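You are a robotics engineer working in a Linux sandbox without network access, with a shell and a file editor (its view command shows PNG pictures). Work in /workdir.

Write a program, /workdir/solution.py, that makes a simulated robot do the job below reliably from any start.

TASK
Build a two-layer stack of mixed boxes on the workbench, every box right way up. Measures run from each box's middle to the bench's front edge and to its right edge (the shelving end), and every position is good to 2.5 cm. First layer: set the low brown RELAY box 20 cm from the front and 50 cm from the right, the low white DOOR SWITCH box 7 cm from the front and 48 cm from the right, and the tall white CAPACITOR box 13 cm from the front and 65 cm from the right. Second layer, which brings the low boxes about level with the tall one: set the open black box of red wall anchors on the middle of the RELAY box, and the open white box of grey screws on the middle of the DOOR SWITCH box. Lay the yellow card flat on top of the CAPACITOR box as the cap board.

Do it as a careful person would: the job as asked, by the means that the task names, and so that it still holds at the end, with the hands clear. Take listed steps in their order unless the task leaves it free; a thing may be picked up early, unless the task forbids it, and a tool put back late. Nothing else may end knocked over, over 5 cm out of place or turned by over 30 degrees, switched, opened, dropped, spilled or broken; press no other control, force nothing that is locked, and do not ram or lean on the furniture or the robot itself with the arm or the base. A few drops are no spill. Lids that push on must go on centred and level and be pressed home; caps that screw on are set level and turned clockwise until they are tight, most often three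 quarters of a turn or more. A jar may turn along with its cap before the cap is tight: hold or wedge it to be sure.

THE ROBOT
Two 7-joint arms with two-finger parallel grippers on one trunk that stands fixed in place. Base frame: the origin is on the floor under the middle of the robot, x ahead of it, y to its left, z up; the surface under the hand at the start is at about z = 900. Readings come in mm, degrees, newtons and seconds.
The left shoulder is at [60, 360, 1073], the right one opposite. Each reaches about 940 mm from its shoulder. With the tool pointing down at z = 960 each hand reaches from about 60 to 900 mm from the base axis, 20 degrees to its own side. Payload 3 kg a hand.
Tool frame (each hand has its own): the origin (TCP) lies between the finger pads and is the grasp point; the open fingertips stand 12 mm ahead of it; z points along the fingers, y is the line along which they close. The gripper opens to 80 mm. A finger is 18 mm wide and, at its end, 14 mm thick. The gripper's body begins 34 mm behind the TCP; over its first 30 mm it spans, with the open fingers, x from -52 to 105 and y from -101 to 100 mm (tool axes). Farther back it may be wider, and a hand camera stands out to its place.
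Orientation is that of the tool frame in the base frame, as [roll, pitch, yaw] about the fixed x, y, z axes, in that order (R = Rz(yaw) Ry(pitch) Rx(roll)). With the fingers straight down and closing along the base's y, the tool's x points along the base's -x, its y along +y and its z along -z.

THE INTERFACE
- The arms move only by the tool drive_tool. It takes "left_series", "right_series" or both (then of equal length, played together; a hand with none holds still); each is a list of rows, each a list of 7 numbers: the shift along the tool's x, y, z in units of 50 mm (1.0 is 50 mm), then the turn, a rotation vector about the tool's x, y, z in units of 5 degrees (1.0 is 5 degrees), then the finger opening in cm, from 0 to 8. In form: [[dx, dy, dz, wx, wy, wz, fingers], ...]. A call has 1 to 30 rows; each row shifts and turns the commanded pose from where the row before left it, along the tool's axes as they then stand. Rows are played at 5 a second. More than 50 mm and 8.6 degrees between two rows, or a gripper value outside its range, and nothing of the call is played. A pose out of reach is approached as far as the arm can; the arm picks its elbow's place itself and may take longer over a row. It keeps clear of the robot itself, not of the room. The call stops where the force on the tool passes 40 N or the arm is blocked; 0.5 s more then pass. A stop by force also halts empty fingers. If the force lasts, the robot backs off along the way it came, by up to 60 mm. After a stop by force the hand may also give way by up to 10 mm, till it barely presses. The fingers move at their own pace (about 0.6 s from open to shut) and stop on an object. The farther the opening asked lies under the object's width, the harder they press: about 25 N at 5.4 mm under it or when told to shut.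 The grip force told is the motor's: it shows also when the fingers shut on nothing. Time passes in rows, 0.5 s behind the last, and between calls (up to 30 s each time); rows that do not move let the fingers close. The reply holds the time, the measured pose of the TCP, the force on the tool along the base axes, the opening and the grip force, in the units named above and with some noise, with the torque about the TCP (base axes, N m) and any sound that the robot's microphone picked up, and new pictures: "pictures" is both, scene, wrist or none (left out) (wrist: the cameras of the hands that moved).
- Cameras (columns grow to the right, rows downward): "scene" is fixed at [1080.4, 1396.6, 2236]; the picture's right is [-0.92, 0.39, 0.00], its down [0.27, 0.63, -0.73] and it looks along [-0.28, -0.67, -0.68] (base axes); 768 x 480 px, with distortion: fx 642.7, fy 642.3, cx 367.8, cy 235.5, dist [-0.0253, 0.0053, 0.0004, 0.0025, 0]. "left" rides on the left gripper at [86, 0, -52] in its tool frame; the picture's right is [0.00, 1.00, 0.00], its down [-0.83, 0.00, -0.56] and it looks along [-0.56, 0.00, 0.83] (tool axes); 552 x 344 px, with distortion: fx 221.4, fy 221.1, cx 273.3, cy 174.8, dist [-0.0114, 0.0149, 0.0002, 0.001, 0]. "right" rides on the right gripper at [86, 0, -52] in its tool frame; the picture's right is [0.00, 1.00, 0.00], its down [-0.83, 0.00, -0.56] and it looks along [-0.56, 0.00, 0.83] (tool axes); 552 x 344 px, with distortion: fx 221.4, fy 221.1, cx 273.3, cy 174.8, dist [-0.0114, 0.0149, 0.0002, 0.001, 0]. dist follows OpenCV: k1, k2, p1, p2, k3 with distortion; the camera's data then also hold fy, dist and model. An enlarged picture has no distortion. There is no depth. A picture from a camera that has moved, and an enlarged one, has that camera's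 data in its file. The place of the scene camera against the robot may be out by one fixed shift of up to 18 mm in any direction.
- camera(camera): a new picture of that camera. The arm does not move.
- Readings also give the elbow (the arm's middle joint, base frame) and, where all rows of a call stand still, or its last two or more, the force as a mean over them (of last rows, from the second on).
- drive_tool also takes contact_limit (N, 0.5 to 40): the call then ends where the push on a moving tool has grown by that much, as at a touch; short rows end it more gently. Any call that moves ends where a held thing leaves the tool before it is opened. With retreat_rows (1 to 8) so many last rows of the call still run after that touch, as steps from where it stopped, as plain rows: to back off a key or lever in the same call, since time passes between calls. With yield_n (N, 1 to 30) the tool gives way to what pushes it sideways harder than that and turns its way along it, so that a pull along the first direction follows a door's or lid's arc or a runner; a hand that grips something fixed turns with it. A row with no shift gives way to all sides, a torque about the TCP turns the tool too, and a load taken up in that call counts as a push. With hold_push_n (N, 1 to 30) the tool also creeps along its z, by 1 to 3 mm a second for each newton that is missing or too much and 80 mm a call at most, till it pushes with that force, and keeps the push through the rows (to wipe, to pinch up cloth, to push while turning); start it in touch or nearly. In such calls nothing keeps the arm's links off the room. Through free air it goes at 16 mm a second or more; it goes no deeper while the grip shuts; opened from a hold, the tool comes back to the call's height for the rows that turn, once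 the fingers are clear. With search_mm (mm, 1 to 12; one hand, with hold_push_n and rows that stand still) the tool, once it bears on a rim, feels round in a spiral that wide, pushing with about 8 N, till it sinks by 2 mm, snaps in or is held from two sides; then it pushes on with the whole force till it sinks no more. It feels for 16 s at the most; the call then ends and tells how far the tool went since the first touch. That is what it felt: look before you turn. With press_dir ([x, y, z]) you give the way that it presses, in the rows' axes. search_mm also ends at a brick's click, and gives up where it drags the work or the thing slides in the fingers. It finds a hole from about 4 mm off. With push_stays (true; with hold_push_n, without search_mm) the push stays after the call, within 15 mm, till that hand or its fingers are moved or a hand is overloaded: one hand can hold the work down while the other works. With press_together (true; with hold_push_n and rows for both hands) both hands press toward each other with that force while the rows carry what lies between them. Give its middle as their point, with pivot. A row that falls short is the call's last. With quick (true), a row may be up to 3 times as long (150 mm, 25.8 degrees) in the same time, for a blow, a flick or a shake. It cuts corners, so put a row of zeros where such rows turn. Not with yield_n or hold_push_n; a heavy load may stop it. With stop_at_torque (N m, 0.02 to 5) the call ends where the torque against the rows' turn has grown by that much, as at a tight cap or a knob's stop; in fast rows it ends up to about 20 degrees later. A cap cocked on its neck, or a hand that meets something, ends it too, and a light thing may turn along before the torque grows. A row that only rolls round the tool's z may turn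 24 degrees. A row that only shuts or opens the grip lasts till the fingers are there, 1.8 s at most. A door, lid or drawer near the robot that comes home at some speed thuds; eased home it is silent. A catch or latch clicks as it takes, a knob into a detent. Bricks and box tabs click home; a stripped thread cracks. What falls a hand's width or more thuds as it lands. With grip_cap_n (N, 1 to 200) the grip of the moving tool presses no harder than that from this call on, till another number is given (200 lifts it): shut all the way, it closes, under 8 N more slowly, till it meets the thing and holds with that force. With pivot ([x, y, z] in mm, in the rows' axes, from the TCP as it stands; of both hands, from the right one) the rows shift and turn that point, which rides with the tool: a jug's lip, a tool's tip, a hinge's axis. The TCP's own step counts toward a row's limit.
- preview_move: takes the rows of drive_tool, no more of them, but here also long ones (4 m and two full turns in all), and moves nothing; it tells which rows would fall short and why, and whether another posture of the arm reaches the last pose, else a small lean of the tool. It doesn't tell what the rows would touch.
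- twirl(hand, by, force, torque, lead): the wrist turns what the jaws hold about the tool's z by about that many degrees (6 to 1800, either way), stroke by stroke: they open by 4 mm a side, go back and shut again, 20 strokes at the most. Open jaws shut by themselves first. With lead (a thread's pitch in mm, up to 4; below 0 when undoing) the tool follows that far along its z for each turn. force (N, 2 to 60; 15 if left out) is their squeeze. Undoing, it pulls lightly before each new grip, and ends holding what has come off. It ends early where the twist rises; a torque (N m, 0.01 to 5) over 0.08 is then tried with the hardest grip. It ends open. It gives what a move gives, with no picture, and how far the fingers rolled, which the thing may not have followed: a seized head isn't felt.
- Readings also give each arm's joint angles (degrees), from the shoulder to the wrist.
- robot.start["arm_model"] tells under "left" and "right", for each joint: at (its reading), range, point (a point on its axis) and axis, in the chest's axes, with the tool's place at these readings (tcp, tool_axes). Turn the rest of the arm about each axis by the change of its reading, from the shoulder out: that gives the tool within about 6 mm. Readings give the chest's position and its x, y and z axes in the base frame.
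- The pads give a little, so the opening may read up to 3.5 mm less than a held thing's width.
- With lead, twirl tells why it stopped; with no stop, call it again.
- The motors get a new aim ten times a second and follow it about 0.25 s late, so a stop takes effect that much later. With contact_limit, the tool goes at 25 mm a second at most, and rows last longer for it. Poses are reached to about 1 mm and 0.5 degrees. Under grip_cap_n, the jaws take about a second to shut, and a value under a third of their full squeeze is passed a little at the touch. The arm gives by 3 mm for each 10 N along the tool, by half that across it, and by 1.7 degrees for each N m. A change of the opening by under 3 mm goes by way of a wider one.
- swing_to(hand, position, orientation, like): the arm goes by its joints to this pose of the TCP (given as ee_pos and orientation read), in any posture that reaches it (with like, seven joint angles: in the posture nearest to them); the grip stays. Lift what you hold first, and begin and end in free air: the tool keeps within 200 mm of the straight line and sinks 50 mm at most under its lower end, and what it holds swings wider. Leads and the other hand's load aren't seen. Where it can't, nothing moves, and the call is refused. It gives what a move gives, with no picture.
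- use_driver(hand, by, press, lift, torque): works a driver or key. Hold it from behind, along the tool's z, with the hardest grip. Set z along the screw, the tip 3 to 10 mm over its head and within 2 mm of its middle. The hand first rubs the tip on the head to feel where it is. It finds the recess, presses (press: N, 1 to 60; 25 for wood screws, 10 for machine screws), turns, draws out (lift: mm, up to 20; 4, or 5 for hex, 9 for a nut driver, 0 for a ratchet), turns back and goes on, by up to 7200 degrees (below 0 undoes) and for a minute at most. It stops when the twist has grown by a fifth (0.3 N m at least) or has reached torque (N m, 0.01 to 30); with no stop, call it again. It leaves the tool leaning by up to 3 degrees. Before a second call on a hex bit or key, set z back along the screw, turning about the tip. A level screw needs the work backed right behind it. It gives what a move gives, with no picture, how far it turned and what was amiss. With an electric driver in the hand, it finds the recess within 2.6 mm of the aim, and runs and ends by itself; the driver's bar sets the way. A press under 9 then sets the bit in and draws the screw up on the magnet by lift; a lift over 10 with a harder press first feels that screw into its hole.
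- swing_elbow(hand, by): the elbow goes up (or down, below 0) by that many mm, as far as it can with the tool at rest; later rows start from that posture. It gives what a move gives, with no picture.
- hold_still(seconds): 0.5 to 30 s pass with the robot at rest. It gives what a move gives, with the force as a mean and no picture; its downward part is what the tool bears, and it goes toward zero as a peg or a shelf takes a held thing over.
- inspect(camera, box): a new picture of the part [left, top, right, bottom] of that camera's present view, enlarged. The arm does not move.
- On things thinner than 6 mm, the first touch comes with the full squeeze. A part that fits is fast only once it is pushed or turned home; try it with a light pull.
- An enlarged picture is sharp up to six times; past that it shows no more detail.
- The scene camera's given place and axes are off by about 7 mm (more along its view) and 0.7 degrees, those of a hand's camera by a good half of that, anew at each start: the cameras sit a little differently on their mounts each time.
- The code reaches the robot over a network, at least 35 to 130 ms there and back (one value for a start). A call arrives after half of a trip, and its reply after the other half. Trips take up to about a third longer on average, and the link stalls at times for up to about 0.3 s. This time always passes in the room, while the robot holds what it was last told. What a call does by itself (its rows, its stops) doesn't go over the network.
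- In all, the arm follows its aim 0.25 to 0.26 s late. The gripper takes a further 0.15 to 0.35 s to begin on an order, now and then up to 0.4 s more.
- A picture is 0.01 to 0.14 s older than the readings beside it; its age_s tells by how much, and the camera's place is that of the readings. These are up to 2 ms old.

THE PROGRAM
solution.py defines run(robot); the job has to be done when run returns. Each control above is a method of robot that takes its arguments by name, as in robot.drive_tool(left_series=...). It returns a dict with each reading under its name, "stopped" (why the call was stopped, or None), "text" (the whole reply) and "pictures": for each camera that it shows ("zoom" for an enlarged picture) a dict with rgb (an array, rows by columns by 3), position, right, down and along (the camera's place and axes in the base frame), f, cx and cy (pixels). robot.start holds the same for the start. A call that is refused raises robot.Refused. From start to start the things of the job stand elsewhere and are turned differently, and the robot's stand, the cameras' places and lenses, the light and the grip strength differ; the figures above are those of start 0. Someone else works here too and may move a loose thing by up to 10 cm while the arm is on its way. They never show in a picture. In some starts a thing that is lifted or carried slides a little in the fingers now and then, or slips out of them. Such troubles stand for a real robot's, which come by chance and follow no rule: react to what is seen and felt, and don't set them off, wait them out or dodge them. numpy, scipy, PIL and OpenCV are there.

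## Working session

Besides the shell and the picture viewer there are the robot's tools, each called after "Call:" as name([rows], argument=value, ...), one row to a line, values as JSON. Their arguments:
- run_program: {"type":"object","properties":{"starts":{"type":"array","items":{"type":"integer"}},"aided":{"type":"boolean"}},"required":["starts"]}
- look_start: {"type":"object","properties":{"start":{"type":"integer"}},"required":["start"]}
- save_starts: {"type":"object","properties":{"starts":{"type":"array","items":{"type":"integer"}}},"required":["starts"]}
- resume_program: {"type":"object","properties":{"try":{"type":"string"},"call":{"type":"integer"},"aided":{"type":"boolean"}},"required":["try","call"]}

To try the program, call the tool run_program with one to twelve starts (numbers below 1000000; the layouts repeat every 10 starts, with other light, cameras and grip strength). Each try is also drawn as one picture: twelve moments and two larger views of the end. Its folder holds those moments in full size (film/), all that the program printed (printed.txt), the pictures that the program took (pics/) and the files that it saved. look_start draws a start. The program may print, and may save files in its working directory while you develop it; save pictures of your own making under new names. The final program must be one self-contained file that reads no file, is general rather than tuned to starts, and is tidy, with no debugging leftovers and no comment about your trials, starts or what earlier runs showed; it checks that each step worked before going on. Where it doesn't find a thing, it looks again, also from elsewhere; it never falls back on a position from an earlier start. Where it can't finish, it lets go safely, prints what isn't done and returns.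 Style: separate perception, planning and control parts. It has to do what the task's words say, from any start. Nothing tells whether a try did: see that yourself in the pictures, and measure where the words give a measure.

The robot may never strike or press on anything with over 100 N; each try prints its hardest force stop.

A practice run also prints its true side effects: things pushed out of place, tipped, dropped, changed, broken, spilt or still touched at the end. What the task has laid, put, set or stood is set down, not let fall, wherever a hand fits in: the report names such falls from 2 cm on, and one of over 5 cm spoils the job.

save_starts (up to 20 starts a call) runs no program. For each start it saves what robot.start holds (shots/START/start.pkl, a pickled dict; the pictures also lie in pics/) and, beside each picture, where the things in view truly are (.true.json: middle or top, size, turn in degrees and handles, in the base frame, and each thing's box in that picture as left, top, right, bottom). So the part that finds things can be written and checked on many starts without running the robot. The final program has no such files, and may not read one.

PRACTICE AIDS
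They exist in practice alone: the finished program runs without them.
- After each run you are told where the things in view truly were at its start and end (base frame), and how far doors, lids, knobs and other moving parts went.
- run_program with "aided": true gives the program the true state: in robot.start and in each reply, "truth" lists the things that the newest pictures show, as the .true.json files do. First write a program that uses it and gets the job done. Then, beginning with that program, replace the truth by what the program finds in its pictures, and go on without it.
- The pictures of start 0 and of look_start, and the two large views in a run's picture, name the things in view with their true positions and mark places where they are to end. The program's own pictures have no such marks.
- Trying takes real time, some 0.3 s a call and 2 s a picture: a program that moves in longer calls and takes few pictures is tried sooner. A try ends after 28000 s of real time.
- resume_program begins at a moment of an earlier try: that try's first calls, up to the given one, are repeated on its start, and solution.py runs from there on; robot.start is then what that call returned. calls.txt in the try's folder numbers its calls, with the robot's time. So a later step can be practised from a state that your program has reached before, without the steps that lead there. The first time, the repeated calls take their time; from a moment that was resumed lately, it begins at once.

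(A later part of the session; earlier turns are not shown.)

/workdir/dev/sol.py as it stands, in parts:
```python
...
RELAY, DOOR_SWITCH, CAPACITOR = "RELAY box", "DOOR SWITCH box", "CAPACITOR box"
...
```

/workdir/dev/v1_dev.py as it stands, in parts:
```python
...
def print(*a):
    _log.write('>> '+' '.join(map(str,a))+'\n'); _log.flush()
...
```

Call:
run_program(starts=[45,46,47,48,49,50,51,52,53,54])

```text
start 45: the program ran to its end; ended at 335 s after 211 calls; force stops 0; side effects: none; picture: runs/016_start45/film.png
truly, at the start (base frame, mm): parts box middle [800.0, -100.0, 935.0], turned -90.0 degrees; workbench front top [570.0, 100.0, 900.0], turned -90.0 degrees; parts box middle [510.0, -280.0, 930.0], turned -90.0 degrees; parts box middle [570.0, 200.0, 955.0], turned 0.0 degrees; box of wall anchors middle [703.0, 407.0, 926.0], turned 0.0 degrees; box of wood screws middle [694.0, -359.0, 926.0], turned 0.0 degrees; index card middle [520.0, 496.0, 901.0], turned 8.0 degrees; power dial middle [924.0, 246.0, 1098.0], turned to 120.0 degrees (shut 0.0, open 120.0); time dial middle [924.0, 246.0, 1018.0], turned to 0.0 degrees (shut 0.0, open 300.0); start button middle [929.0, 224.0, 954.0], slid to -0.0 (shut 0.0, open 2.0); stop button middle [929.0, 268.0, 954.0], slid to -0.0 (shut 0.0, open 2.0); crumpled foil wrapper middle [902.0, 150.0, 911.0]; tape scrap middle [926.0, 268.0, 901.0], its own corners [[925.0, 286.0, 900.0], [917.0, 252.0, 900.0], [926.0, 250.0, 900.0], [934.0, 284.0, 900.0]], 100% lying open; microwave door middle [928.0, 494.0, 1056.0], turned to 0.0 degrees (shut 0.0, open 112.0); plastic pry tool middle [923.0, 392.0, 902.0], turned -87.0 degrees; case screw middle [765.0, -455.0, 921.0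], turned -90.0 degrees
truly, at the end (base frame, mm): parts box middle [642.0, -90.0, 935.0], turned -89.0 degrees; workbench front top [570.0, 100.0, 900.0], turned -90.0 degrees; parts box middle [507.0, -111.0, 930.0], turned -90.0 degrees; parts box middle [568.0, 64.0, 955.0], turned 0.0 degrees; box of wall anchors middle [641.0, -89.0, 995.0], turned -179.0 degrees; box of wood screws middle [506.0, -111.0, 986.0], turned -89.0 degrees; index card middle [568.0, 65.0, 1011.0], turned 0.0 degrees
truly, parts that move: power dial turns from 0 (shut) to 120 (open) degrees: 120 at the start, 120 to 120 on the way, 120 at the end; time dial turns from 0 (shut) to 300 (open) degrees: 0 at the start, 0 to 0 on the way, 0 at the end; start button slides from 0 (shut) to 2 (open) mm: -0 at the start, -0 to -0 on the way, -0 at the end; stop button slides from 0 (shut) to 2 (open) mm: -0 at the start, -0 to -0 on the way, -0 at the end; microwave door turns from 0 (shut) to 112 (open) degrees: 0 at the start, 0 to 0 on the way, 0 at the end; third roller wheel turns from 0 (shut) to 360 (open) degrees: -0.1 at the start, -0.1 to -0.1 on the way, -0.1 at the end
box of screws: stopped in row 4 (right hand): the held thing left the tool; the commanded pose is now the measured one
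Done: the RELAY box is 3 mm from its place.
Done: the DOOR SWITCH box is 3 mm from its place.
Done: the CAPACITOR box is 4 mm from its place.
Done: the box of wall anchors is 2 mm from its place.
Done: the box of screws is 2 mm from its place.
Done: the yellow card is 1 mm from its place.

start 46: the program ran to its end; ended at 405 s after 244 calls; force stops 0; side effects: none; picture: runs/016_start46/film.png
truly, at the start (base frame, mm): parts box middle [800.0, -50.0, 935.0], turned -90.0 degrees; workbench front top [570.0, 150.0, 900.0], turned -90.0 degrees; parts box middle [492.0, -184.0, 930.0], turned -90.0 degrees; parts box middle [570.0, 292.0, 955.0], turned 0.0 degrees; box of wall anchors middle [795.0, 219.0, 926.0], turned 0.0 degrees; box of wood screws middle [695.0, -266.0, 926.0], turned 0.0 degrees; index card middle [669.0, 539.0, 901.0], turned 68.0 degrees; case screw middle [765.0, -405.0, 921.0], turned -90.0 degrees; case screw middle [765.0, -421.0, 921.0], turned -90.0 degrees; case screw middle [785.0, -413.0, 921.0], turned -90.0 degrees; steel parts dish middle [775.0, -420.0, 915.0], turned -90.0 degrees; case screw middle [785.0, -429.0, 921.0], turned -90.0 degrees; power dial middle [924.0, 296.0, 1098.0], turned to 120.0 degrees (shut 0.0, open 120.0); white drive coupler middle [1020.0, -252.0, 951.0], turned -90.0 degrees; time dial middle [924.0, 296.0, 1018.0], turned to 0.0 degrees (shut 0.0, open 300.0); spare turntable motor middle [1023.0, -250.0, 928.0], turned -90.0 degrees
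truly, at the end (base frame, mm): parts box middle [639.0, -42.0, 935.0], turned -90.0 degrees; workbench front top [570.0, 150.0, 900.0], turned -90.0 degrees; parts box middle [507.0, -59.0, 930.0], turned -90.0 degrees; parts box middle [568.0, 114.0, 955.0], turned 0.0 degrees; box of wall anchors middle [641.0, -42.0, 995.0], turned 0.0 degrees; box of wood screws middle [507.0, -61.0, 986.0], turned 90.0 degrees; index card middle [567.0, 115.0, 1011.0], turned -1.0 degrees
truly, parts that move: power dial turns from 0 (shut) to 120 (open) degrees: 120 at the start, 120 to 120 on the way, 120 at the end; time dial turns from 0 (shut) to 300 (open) degrees: 0 at the start, 0 to 0 on the way, 0 at the end; start button slides from 0 (shut) to 2 (open) mm: -0 at the start, -0 to -0 on the way, -0 at the end; stop button slides from 0 (shut) to 2 (open) mm: -0 at the start, -0 to -0 on the way, -0 at the end; third roller wheel turns from 0 (shut) to 360 (open) degrees: -0.1 at the start, -0.1 to -0.1 on the way, -0.1 at the end; second roller wheel turns from 0 (shut) to 360 (open) degrees: -0.1 at the start, -0.1 to -0.1 on the way, -0.1 at the end; microwave door turns from 0 (shut) to 112 (open) degrees: 0 at the start, 0 to 0 on the way, 0 at the end
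RELAY box: the RELAY box is no longer where it was
Done: the RELAY box is 3 mm from its place.
Done: the DOOR SWITCH box is 2 mm from its place.
Done: the CAPACITOR box is 4 mm from its place.
Done: the box of wall anchors is 3 mm from its place.
Done: the box of screws is 2 mm from its place.
Done: the yellow card is 1 mm from its place.

start 47: the program ran to its end; ended at 313 s after 191 calls; force stops 0; side effects: none; picture: runs/016_start47/film.png
truly, at the start (base frame, mm): parts box middle [755.0, -40.0, 935.0], turned -90.0 degrees; workbench front top [570.0, 150.0, 900.0], turned -90.0 degrees; parts box middle [510.0, -230.0, 930.0], turned -90.0 degrees; parts box middle [579.0, 339.0, 955.0], turned 0.0 degrees; box of wall anchors middle [810.0, 385.0, 926.0], turned 0.0 degrees; box of wood screws middle [698.0, -286.0, 926.0], turned 0.0 degrees; index card middle [676.0, 515.0, 901.0], turned 86.0 degrees; power dial middle [924.0, 296.0, 1098.0], turned to 120.0 degrees (shut 0.0, open 120.0); time dial middle [924.0, 296.0, 1018.0], turned to 0.0 degrees (shut 0.0, open 300.0)
truly, at the end (base frame, mm): parts box middle [642.0, -40.0, 935.0], turned -90.0 degrees; workbench front top [570.0, 150.0, 900.0], turned -90.0 degrees; parts box middle [507.0, -62.0, 930.0], turned -90.0 degrees; parts box middle [568.0, 112.0, 955.0], turned 0.0 degrees; box of wall anchors middle [647.0, -40.0, 995.0], turned 0.0 degrees; box of wood screws middle [506.0, -63.0, 986.0], turned 90.0 degrees; index card middle [570.0, 112.0, 1011.0], turned -180.0 degrees
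truly, parts that move: power dial turns from 0 (shut) to 120 (open) degrees: 120 at the start, 120 to 120 on the way, 120 at the end; time dial turns from 0 (shut) to 300 (open) degrees: 0 at the start, 0 to 0 on the way, 0 at the end; start button slides from 0 (shut) to 2 (open) mm: -0 at the start, -0 to -0 on the way, -0 at the end; stop button slides from 0 (shut) to 2 (open) mm: -0 at the start, -0 to -0 on the way, -0 at the end; third roller wheel turns from 0 (shut) to 360 (open) degrees: -0.1 at the start, -0.1 to -0.1 on the way, -0.1 at the end; microwave door turns from 0 (shut) to 112 (open) degrees: 0 at the start, 0 to 0 on the way, 0 at the end
Done: the RELAY box is 3 mm from its place.
Done: the DOOR SWITCH box is 3 mm from its place.
Done: the CAPACITOR box is 2 mm from its place.
Done: the box of wall anchors is 6 mm from its place.
Done: the box of screws is 3 mm from its place.
Done: the yellow card is 2 mm from its place.

start 48: the program ran to its end; ended at 482 s after 286 calls; force stops 0; side effects: none; picture: runs/016_start48/film.png
truly, at the start (base frame, mm): parts box middle [803.0, -142.0, 935.0], turned -90.0 degrees; workbench front top [620.0, 50.0, 900.0], turned -90.0 degrees; parts box middle [560.0, -330.0, 930.0], turned -90.0 degrees; parts box middle [631.0, 206.0, 955.0], turned 0.0 degrees; box of wall anchors middle [795.0, 83.0, 926.0], turned 0.0 degrees; box of wood screws middle [755.0, -403.0, 926.0], turned 0.0 degrees; index card middle [574.0, 399.0, 901.0], turned 100.0 degrees; power dial middle [974.0, 196.0, 1098.0], turned to 120.0 degrees (shut 0.0, open 120.0); time dial middle [974.0, 196.0, 1018.0], turned to 0.0 degrees (shut 0.0, open 300.0); microwave door middle [978.0, 444.0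, 1056.0], turned to 0.0 degrees (shut 0.0, open 112.0); stop button middle [979.0, 218.0, 954.0], slid to -0.0 (shut 0.0, open 2.0)
truly, at the end (base frame, mm): parts box middle [697.0, -138.0, 935.0], turned -89.0 degrees; workbench front top [620.0, 50.0, 900.0], turned -90.0 degrees; parts box middle [560.0, -156.0, 930.0], turned -89.0 degrees; parts box middle [622.0, 15.0, 955.0], turned 0.0 degrees; box of wall anchors middle [700.0, -137.0, 995.0], turned 1.0 degrees; box of wood screws middle [560.0, -159.0, 986.0], turned 91.0 degrees; index card middle [622.0, 15.0, 1011.0], turned 180.0 degrees
truly, parts that move: power dial turns from 0 (shut) to 120 (open) degrees: 120 at the start, 120 to 120 on the way, 120 at the end; time dial turns from 0 (shut) to 300 (open) degrees: 0 at the start, 0 to 0 on the way, 0 at the end; microwave door turns from 0 (shut) to 112 (open) degrees: 0 at the start, 0 to 0 on the way, 0 at the end; stop button slides from 0 (shut) to 2 (open) mm: -0 at the start, -0 to -0 on the way, -0 at the end; start button slides from 0 (shut) to 2 (open) mm: -0 at the start, -0 to -0 on the way, -0 at the end; third roller wheel turns from 0 (shut) to 360 (open) degrees: -0.1 at the start, -0.1 to -0.1 on the way, -0.1 at the end
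yellow card: stopped in row 2 (left hand): the held thing left the tool; the commanded pose is now the measured one
Done: the RELAY box is 3 mm from its place.
Done: the DOOR SWITCH box is 4 mm from its place.
Done: the CAPACITOR box is 3 mm from its place.
Done: the box of wall anchors is 4 mm from its place.
Done: the box of screws is 3 mm from its place.
Done: the yellow card is 0 mm from its place.

start 49: the program ran to its end; ended at 339 s after 221 calls; force stops 0; side effects: none; picture: runs/016_start49/film.png
truly, at the start (base frame, mm): parts box middle [808.0, -153.0, 935.0], turned -90.0 degrees; workbench front top [620.0, 50.0, 900.0], turned -90.0 degrees; parts box middle [556.0, -322.0, 930.0], turned -90.0 degrees; parts box middle [634.0, 209.0, 955.0], turned 0.0 degrees; box of wall anchors middle [824.0, 291.0, 926.0], turned 0.0 degrees; box of wood screws middle [758.0, -394.0, 926.0], turned 0.0 degrees; index card middle [689.0, 486.0, 901.0], turned -175.0 degrees; power dial middle [974.0, 196.0, 1098.0], turned to 120.0 degrees (shut 0.0, open 120.0); time dial middle [974.0, 196.0, 1018.0], turned to 0.0 degrees (shut 0.0, open 300.0)
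truly, at the end (base frame, mm): parts box middle [693.0, -138.0, 935.0], turned -90.0 degrees; workbench front top [620.0, 50.0, 900.0], turned -90.0 degrees; parts box middle [556.0, -156.0, 930.0], turned -90.0 degrees; parts box middle [618.0, 16.0, 955.0], turned 0.0 degrees; box of wall anchors middle [694.0, -137.0, 995.0], turned 1.0 degrees; box of wood screws middle [555.0, -156.0, 986.0], turned 90.0 degrees; index card middle [617.0, 16.0, 1011.0], turned 180.0 degrees
truly, parts that move: power dial turns from 0 (shut) to 120 (open) degrees: 120 at the start, 120 to 120 on the way, 120 at the end; time dial turns from 0 (shut) to 300 (open) degrees: 0 at the start, 0 to 0 on the way, 0 at the end; start button slides from 0 (shut) to 2 (open) mm: -0 at the start, -0 to -0 on the way, -0 at the end; stop button slides from 0 (shut) to 2 (open) mm: -0 at the start, -0 to -0 on the way, -0 at the end; microwave door turns from 0 (shut) to 112 (open) degrees: 0 at the start, 0 to 0 on the way, 0 at the end; third roller wheel turns from 0 (shut) to 360 (open) degrees: -0.1 at the start, -0.1 to -0.1 on the way, -0.1 at the end
yellow card: the yellow card slipped out of the fingers
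Done: the RELAY box is 3 mm from its place.
Done: the DOOR SWITCH box is 4 mm from its place.
Done: the CAPACITOR box is 4 mm from its place.
Done: the box of wall anchors is 2 mm from its place.
Done: the box of screws is 3 mm from its place.
Done: the yellow card is 1 mm from its place.

start 50: the program ran to its end; ended at 302 s after 191 calls; force stops 0; side effects: none; picture: runs/016_start50/film.png
truly, at the start (base frame, mm): parts box middle [800.0, -50.0, 935.0], turned -90.0 degrees; workbench front top [570.0, 150.0, 900.0], turned -90.0 degrees; parts box middle [510.0, -230.0, 930.0], turned -90.0 degrees; parts box middle [586.0, 256.0, 955.0], turned 0.0 degrees; box of wall anchors middle [820.0, 234.0, 926.0], turned 0.0 degrees; box of wood screws middle [703.0, -254.0, 926.0], turned 0.0 degrees; index card middle [587.0, 463.0, 901.0], turned 1.0 degrees; case screw middle [765.0, -421.0, 921.0], turned -90.0 degrees; case screw middle [785.0, -413.0, 921.0], turned -90.0 degrees; steel parts dish middle [775.0, -420.0, 915.0], turned -90.0 degrees
truly, at the end (base frame, mm): parts box middle [644.0, -41.0, 935.0], turned -90.0 degrees; parts box middle [508.0, -58.0, 930.0], turned -90.0 degrees; parts box middle [570.0, 115.0, 955.0], turned 0.0 degrees; box of wall anchors middle [646.0, -40.0, 995.0], turned 0.0 degrees; box of wood screws middle [509.0, -58.0, 986.0], turned 90.0 degrees; index card middle [567.0, 117.0, 1011.0], turned -1.0 degrees
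truly, parts that move: power dial turns from 0 (shut) to 120 (open) degrees: 120 at the start, 120 to 120 on the way, 120 at the end; time dial turns from 0 (shut) to 300 (open) degrees: 0 at the start, 0 to 0 on the way, 0 at the end; start button slides from 0 (shut) to 2 (open) mm: -0 at the start, -0 to -0 on the way, -0 at the end; stop button slides from 0 (shut) to 2 (open) mm: -0 at the start, -0 to -0 on the way, -0 at the end; third roller wheel turns from 0 (shut) to 360 (open) degrees: -0.1 at the start, -0.1 to -0.1 on the way, -0.1 at the end; microwave door turns from 0 (shut) to 112 (open) degrees: 0 at the start, 0 to 0 on the way, 0 at the end; first roller wheel turns from 0 (shut) to 360 (open) degrees: 0.1 at the start, 0.1 to 0.1 on the way, 0.1 at the end
Done: the RELAY box is 4 mm from its place.
Done: the DOOR SWITCH box is 2 mm from its place.
Done: the CAPACITOR box is 4 mm from its place.
Done: the box of wall anchors is 2 mm from its place.
Done: the box of screws is 2 mm from its place.
Done: the yellow card is 3 mm from its place.

start 51: the program ran to its end; ended at 302 s after 185 calls; force stops 0; side effects: none; picture: runs/016_start51/film.png
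truly, at the start (base frame, mm): parts box middle [754.0, -89.0, 935.0], turned -90.0 degrees; workbench front top [570.0, 100.0, 900.0], turned -90.0 degrees; parts box middle [510.0, -280.0, 930.0], turned -90.0 degrees; parts box middle [569.0, 181.0, 955.0], turned 0.0 degrees; box of wall anchors middle [744.0, 203.0, 926.0], turned 0.0 degrees; box of wood screws middle [747.0, -357.0, 926.0], turned 0.0 degrees; index card middle [544.0, 415.0, 901.0], turned -170.0 degrees; power dial middle [924.0, 246.0, 1098.0], turned to 120.0 degrees (shut 0.0, open 120.0); time dial middle [924.0, 246.0, 1018.0], turned to 0.0 degrees (shut 0.0, open 300.0); case screw middle [765.0, -455.0, 921.0], turned -90.0 degrees; case screw middle [765.0, -471.0, 921.0], turned -90.0 degrees; case screw middle [785.0, -463.0, 921.0], turned -90.0 degrees; steel parts dish middle [775.0, -470.0, 915.0], turned -90.0 degrees; case screw middle [785.0, -479.0, 921.0], turned -90.0 degrees; start button middle [929.0, 224.0, 954.0], slid to -0.0 (shut 0.0, open 2.0); stop button middle [929.0, 268.0, 954.0], slid to -0.0 (shut 0.0, open 2.0)
truly, at the end (base frame, mm): parts box middle [643.0, -90.0, 935.0], turned -90.0 degrees; workbench front top [570.0, 100.0, 900.0], turned -90.0 degrees; parts box middle [508.0, -110.0, 930.0], turned -90.0 degrees; parts box middle [567.0, 64.0, 955.0], turned 0.0 degrees; box of wall anchors middle [642.0, -92.0, 995.0], turned -89.0 degrees; box of wood screws middle [507.0, -111.0, 986.0], turned 90.0 degrees; index card middle [567.0, 64.0, 1011.0], turned -180.0 degrees
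truly, parts that move: power dial turns from 0 (shut) to 120 (open) degrees: 120 at the start, 120 to 120 on the way, 120 at the end; time dial turns from 0 (shut) to 300 (open) degrees: 0 at the start, 0 to 0 on the way, 0 at the end; start button slides from 0 (shut) to 2 (open) mm: -0 at the start, -0 to -0 on the way, -0 at the end; stop button slides from 0 (shut) to 2 (open) mm: -0 at the start, -0 to -0 on the way, -0 at the end; microwave door turns from 0 (shut) to 112 (open) degrees: 0 at the start, 0 to 0 on the way, 0 at the end; third roller wheel turns from 0 (shut) to 360 (open) degrees: -0.1 at the start, -0.1 to -0.1 on the way, -0.1 at the end
Done: the RELAY box is 4 mm from its place.
Done: the DOOR SWITCH box is 1 mm from its place.
Done: the CAPACITOR box is 4 mm from its place.
Done: the box of wall anchors is 3 mm from its place.
Done: the box of screws is 3 mm from its place.
Done: the yellow card is 1 mm from its place.

start 52: the program ran to its end; ended at 333 s after 210 calls; force stops 0; side effects: none; picture: runs/016_start52/film.png
truly, at the start (base frame, mm): parts box middle [800.0, -100.0, 935.0], turned -90.0 degrees; workbench front top [570.0, 100.0, 900.0], turned -90.0 degrees; parts box middle [510.0, -280.0, 930.0], turned -90.0 degrees; parts box middle [554.0, 221.0, 955.0], turned 0.0 degrees; box of wall anchors middle [740.0, 168.0, 926.0], turned 0.0 degrees; box of wood screws middle [699.0, -317.0, 926.0], turned 0.0 degrees; index card middle [511.0, 476.0, 901.0], turned -12.0 degrees
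truly, at the end (base frame, mm): parts box middle [641.0, -91.0, 935.0], turned -89.0 degrees; workbench front top [570.0, 100.0, 900.0], turned -90.0 degrees; parts box middle [506.0, -112.0, 930.0], turned -90.0 degrees; parts box middle [567.0, 63.0, 955.0], turned 0.0 degrees; box of wall anchors middle [640.0, -93.0, 995.0], turned -89.0 degrees; box of wood screws middle [507.0, -115.0, 986.0], turned 90.0 degrees; index card middle [568.0, 61.0, 1011.0], turned 0.0 degrees
truly, parts that move: time dial turns from 0 (shut) to 300 (open) degrees: 0 at the start, 0 to 0 on the way, 0 at the end; start button slides from 0 (shut) to 2 (open) mm: -0 at the start, -0 to -0 on the way, -0 at the end; stop button slides from 0 (shut) to 2 (open) mm: -0 at the start, -0 to -0 on the way, -0 at the end; microwave door turns from 0 (shut) to 112 (open) degrees: 0 at the start, 0 to 0 on the way, 0 at the end; power dial turns from 0 (shut) to 120 (open) degrees: 120 at the start, 120 to 120 on the way, 120 at the end; third roller wheel turns from 0 (shut) to 360 (open) degrees: -0.1 at the start, -0.1 to -0.1 on the way, -0.1 at the end
RELAY box: the RELAY box is no longer where it was
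Done: the RELAY box is 2 mm from its place.
Done: the DOOR SWITCH box is 3 mm from its place.
Done: the CAPACITOR box is 2 mm from its place.
Done: the box of wall anchors is 3 mm from its place.
Done: the box of screws is 2 mm from its place.
Done: the yellow card is 2 mm from its place.

start 53: the program ran to its end; ended at 301 s after 192 calls; force stops 0; side effects: none; picture: runs/016_start53/film.png
truly, at the start (base frame, mm): parts box middle [800.0, -50.0, 935.0], turned -90.0 degrees; workbench front top [570.0, 150.0, 900.0], turned -90.0 degrees; parts box middle [496.0, -250.0, 930.0], turned -90.0 degrees; parts box middle [555.0, 280.0, 955.0], turned 0.0 degrees; box of wall anchors middle [675.0, 462.0, 926.0], turned 0.0 degrees; box of wood screws middle [720.0, -280.0, 926.0], turned 0.0 degrees; index card middle [583.0, 623.0, 901.0], turned 115.0 degrees; power dial middle [924.0, 296.0, 1098.0], turned to 120.0 degrees (shut 0.0, open 120.0); time dial middle [924.0, 296.0, 1018.0], turned to 0.0 degrees (shut 0.0, open 300.0); stop button middle [929.0, 318.0, 954.0], slid to -0.0 (shut 0.0, open 2.0); microwave door middle [928.0, 544.0, 1056.0], turned to 0.0 degrees (shut 0.0, open 112.0); start button middle [929.0, 274.0, 954.0], slid to -0.0 (shut 0.0, open 2.0)
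truly, at the end (base frame, mm): parts box middle [642.0, -38.0, 935.0], turned -90.0 degrees; workbench front top [570.0, 150.0, 900.0], turned -90.0 degrees; parts box middle [506.0, -57.0, 930.0], turned -90.0 degrees; parts box middle [567.0, 115.0, 955.0], turned 0.0 degrees; box of wall anchors middle [641.0, -38.0, 995.0], turned 0.0 degrees; box of wood screws middle [505.0, -57.0, 986.0], turned 90.0 degrees; index card middle [568.0, 117.0, 1011.0], turned -180.0 degrees
truly, parts that move: power dial turns from 0 (shut) to 120 (open) degrees: 120 at the start, 120 to 120 on the way, 120 at the end; time dial turns from 0 (shut) to 300 (open) degrees: 0 at the start, 0 to 0 on the way, 0 at the end; stop button slides from 0 (shut) to 2 (open) mm: -0 at the start, -0 to -0 on the way, -0 at the end; microwave door turns from 0 (shut) to 112 (open) degrees: 0 at the start, 0 to 0 on the way, 0 at the end; start button slides from 0 (shut) to 2 (open) mm: -0 at the start, -0 to -0 on the way, -0 at the end; third roller wheel turns from 0 (shut) to 360 (open) degrees: -0.1 at the start, -0.1 to -0.1 on the way, -0.1 at the end; first roller wheel turns from 0 (shut) to 360 (open) degrees: 0.1 at the start, 0.1 to 0.1 on the way, 0.1 at the end; second roller wheel turns from 0 (shut) to 360 (open) degrees: -0.1 at the start, -0.1 to -0.1 on the way, -0.1 at the end
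Done: the RELAY box is 3 mm from its place.
Done: the DOOR SWITCH box is 2 mm from its place.
Done: the CAPACITOR box is 4 mm from its place.
Done: the box of wall anchors is 1 mm from its place.
Done: the box of screws is 4 mm from its place.
Done: the yellow card is 2 mm from its place.

start 54: the program ran to its end; ended at 302 s after 194 calls; force stops 0; side effects: none; picture: runs/016_start54/film.png
truly, at the start (base frame, mm): parts box middle [770.0, -94.0, 935.0], turned -90.0 degrees; workbench front top [620.0, 100.0, 900.0], turned -90.0 degrees; parts box middle [548.0, -291.0, 930.0], turned -90.0 degrees; parts box middle [606.0, 274.0, 955.0], turned 0.0 degrees; box of wall anchors middle [863.0, 308.0, 926.0], turned 0.0 degrees; box of wood screws middle [781.0, -351.0, 926.0], turned 0.0 degrees; index card middle [640.0, 615.0, 901.0], turned 128.0 degrees; case screw middle [815.0, -455.0, 921.0], turned -90.0 degrees; case screw middle [815.0, -471.0, 921.0], turned -90.0 degrees; steel parts dish middle [825.0, -470.0, 915.0], turned -90.0 degrees
truly, at the end (base frame, mm): parts box middle [692.0, -90.0, 935.0], turned -90.0 degrees; workbench front top [620.0, 100.0, 900.0], turned -90.0 degrees; parts box middle [557.0, -111.0, 930.0], turned -90.0 degrees; parts box middle [617.0, 64.0, 955.0], turned 0.0 degrees; box of wall anchors middle [696.0, -91.0, 995.0], turned -1.0 degrees; box of wood screws middle [556.0, -111.0, 986.0], turned 91.0 degrees; index card middle [620.0, 63.0, 1011.0], turned -179.0 degrees
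truly, parts that move: power dial turns from 0 (shut) to 120 (open) degrees: 120 at the start, 120 to 120 on the way, 120 at the end; time dial turns from 0 (shut) to 300 (open) degrees: 0 at the start, 0 to 0 on the way, 0 at the end; start button slides from 0 (shut) to 2 (open) mm: -0 at the start, -0 to -0 on the way, -0 at the end; stop button slides from 0 (shut) to 2 (open) mm: -0 at the start, -0 to -0 on the way, -0 at the end; microwave door turns from 0 (shut) to 112 (open) degrees: 0 at the start, 0 to 0 on the way, 0 at the end; third roller wheel turns from 0 (shut) to 360 (open) degrees: -0.1 at the start, -0.1 to -0.1 on the way, -0.1 at the end
Done: the RELAY box is 2 mm from its place.
Done: the DOOR SWITCH box is 3 mm from its place.
Done: the CAPACITOR box is 3 mm from its place.
Done: the box of wall anchors is 5 mm from its place.
Done: the box of screws is 3 mm from its place.
Done: the yellow card is 4 mm from its place.
```

```bash
cd /workdir/dev; ls ../runs/016_start48 ../runs/016_start48/film; cat > chk.py <<'EOF'
import numpy as np
# start: bench 'front top' marker, RELAY, DOOR, CAP, anchors, screws, card (true ends, from the run reports)
R={45:[(570,100),(642,-90),(507,-111),(568,64),(641,-89),(506,-111),(568,65)],
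46:[(570,150),(639,-42),(507,-59),(568,114),(641,-42),(507,-61),(567,115)],
47:[(570,150),(642,-40),(507,-62),(568,112),(647,-40),(506,-63),(570,112)],
48:[(620,50),(697,-138),(560,-156),(622,15),(700,-137),(560,-159),(622,15)],
49:[(620,50),(693,-138),(556,-156),(618,16),(694,-137),(555,-156),(617,16)],
50:[(570,150),(644,-41),(508,-58),(570,115),(646,-40),(509,-58),(567,117)],
51:[(570,100),(643,-90),(508,-110),(567,64),(642,-92),(507,-111),(567,64)],
52:[(570,100),(641,-91),(506,-112),(567,63),(640,-93),(507,-115),(568,61)],
53:[(570,150),(642,-38),(506,-57),(567,115),(641,-38),(505,-57),(568,117)],
54:[(620,100),(692,-90),(557,-111),(617,64),(696,-91),(556,-111),(620,63)]}
for s,r in R.items():
    r=np.array(r,float);c=r[0]-[130,690]
    g=np.vstack([c+[[200,500],[70,480],[130,650]],r[1:4]])
    print(s,np.linalg.norm(r[1:]-g,axis=1).round(1))
EOF
python3 chk.py; grep -n -B14 -A3 ">> CAPACITOR box: stopped" ../runs/015_start36/log.txt | cut -c1-260
```

```text
../runs/016_start48:
calls.txt
film
film.png
pics
printed.txt
solution.py

../runs/016_start48/film:
00_0s.png
01_46s.png
02_72s.png
03_94s.png
04_119s.png
05_143s.png
06_207s.png
07_246s.png
08_295s.png
09_345s.png
10_425s.png
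11_482s.png
45 [2.  3.2 4.5 1.4 1.  1. ]
46 [2.2 3.2 4.5 2.  2.  1.4]
47 [2.  3.6 2.8 5.  1.4 2. ]
48 [7.3 4.  5.4 3.2 3.  0. ]
49 [3.6 5.7 6.3 1.4 1.  1. ]
50 [4.1 2.8 5.  2.2 1.  3.6]
51 [3.  2.  5.  2.2 1.4 0. ]
52 [1.4 4.5 4.2 2.2 3.2 2.2]
53 [2.8 5.  5.8 1.  1.  2.2]
54 [2.  3.2 5.  4.1 1.  3.2]
90-69 camera t=123.3 
91-70 camera t=123.3 
92-71 swing_to t=124.7 
93-72 swing_to t=125.8 
94->> SCENE 6 438,-538 AY box:(642,-40,900,-90|0.94) CH box:(506,-57,900,-90|0.92) OR box:(570,292,900,-0|0.95) nchors:(794,218,900,-1|0.84) screws:(696,-264,900,-0|0.92) w card:(670,537,900,68|0.92)
95-73 preview_move t=125.8 every row is in reach
96->> PLAN Slide CAPACITOR box [569. 114. 900.] {'left': array([570., 363., 996., -90., -20.,   0.]), 'right': array([570., 220., 996.,  90.,  20.,  -0.])}
97-74 drive_tool t=135.8 l[14] [569.5,378.3,1100.3] [179.7,20.0,89.7] F[-0.3,-0.5,1.2] w69.8 r[14] [569.9,204.0,1099.5] [179.9,19.8,-90.1] F[-0.3,-0.6,0.6] w70.1 lim= 
98-75 drive_tool t=136.8 l[2] [570.0,378.9,1058.5] [179.9,20.0,90.0] F[0.5,0.4,0.9] w69.8 r[2] [570.3,204.2,1058.6] [-180.0,19.9,-90.3] F[0.0,-0.5,0.0] w70.1 lim= 
99-76 camera t=136.8 
100-77 camera t=136.8 
101->> CLOSE CAPACITOR box [ 0.4 -0.6 -0.4]
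102-78 drive_tool t=139.5 l[2] [569.9,378.8,1024.2] [179.9,20.0,90.0] F[0.8,-0.8,-0.4] w69.8 r[2] [570.9,203.3,1024.7] [-180.0,19.8,-90.3] F[-0.1,-0.3,0.6] w70.1 lim=5 stopped in row 2 (right hand): the force on the tool changed by as much as was asked; the co
103-   TRUE parts box165.0 ([532.0, 209.0, 955.0], -3.0, 0)
104:>> CAPACITOR box: stopped in row 2 (right hand): the force on the tool changed by as much as was asked; the commanded pose now lies on the row's line, as far along as the tool got
105-79 drive_tool t=140.8 l[3] [569.6,379.4,1100.5] [179.9,19.9,90.0] F[-0.2,0.0,0.7] w69.8 r[3] [569.3,203.7,1100.2] [179.9,19.8,-90.3] F[1.2,-0.8,0.0] w70.1 lim= 
106-80 drive_tool t=144.5 l[14] [700.2,129.5,1239.2] [176.2,-21.4,10.7] F[-0.4,0.0,0.3] w80.1 r[14] [542.4,-331.2,1238.2] [179.8,0.2,-134.9] F[0.3,0.0,-0.2] w79.9 lim= 
107-81 camera t=144.5 
```

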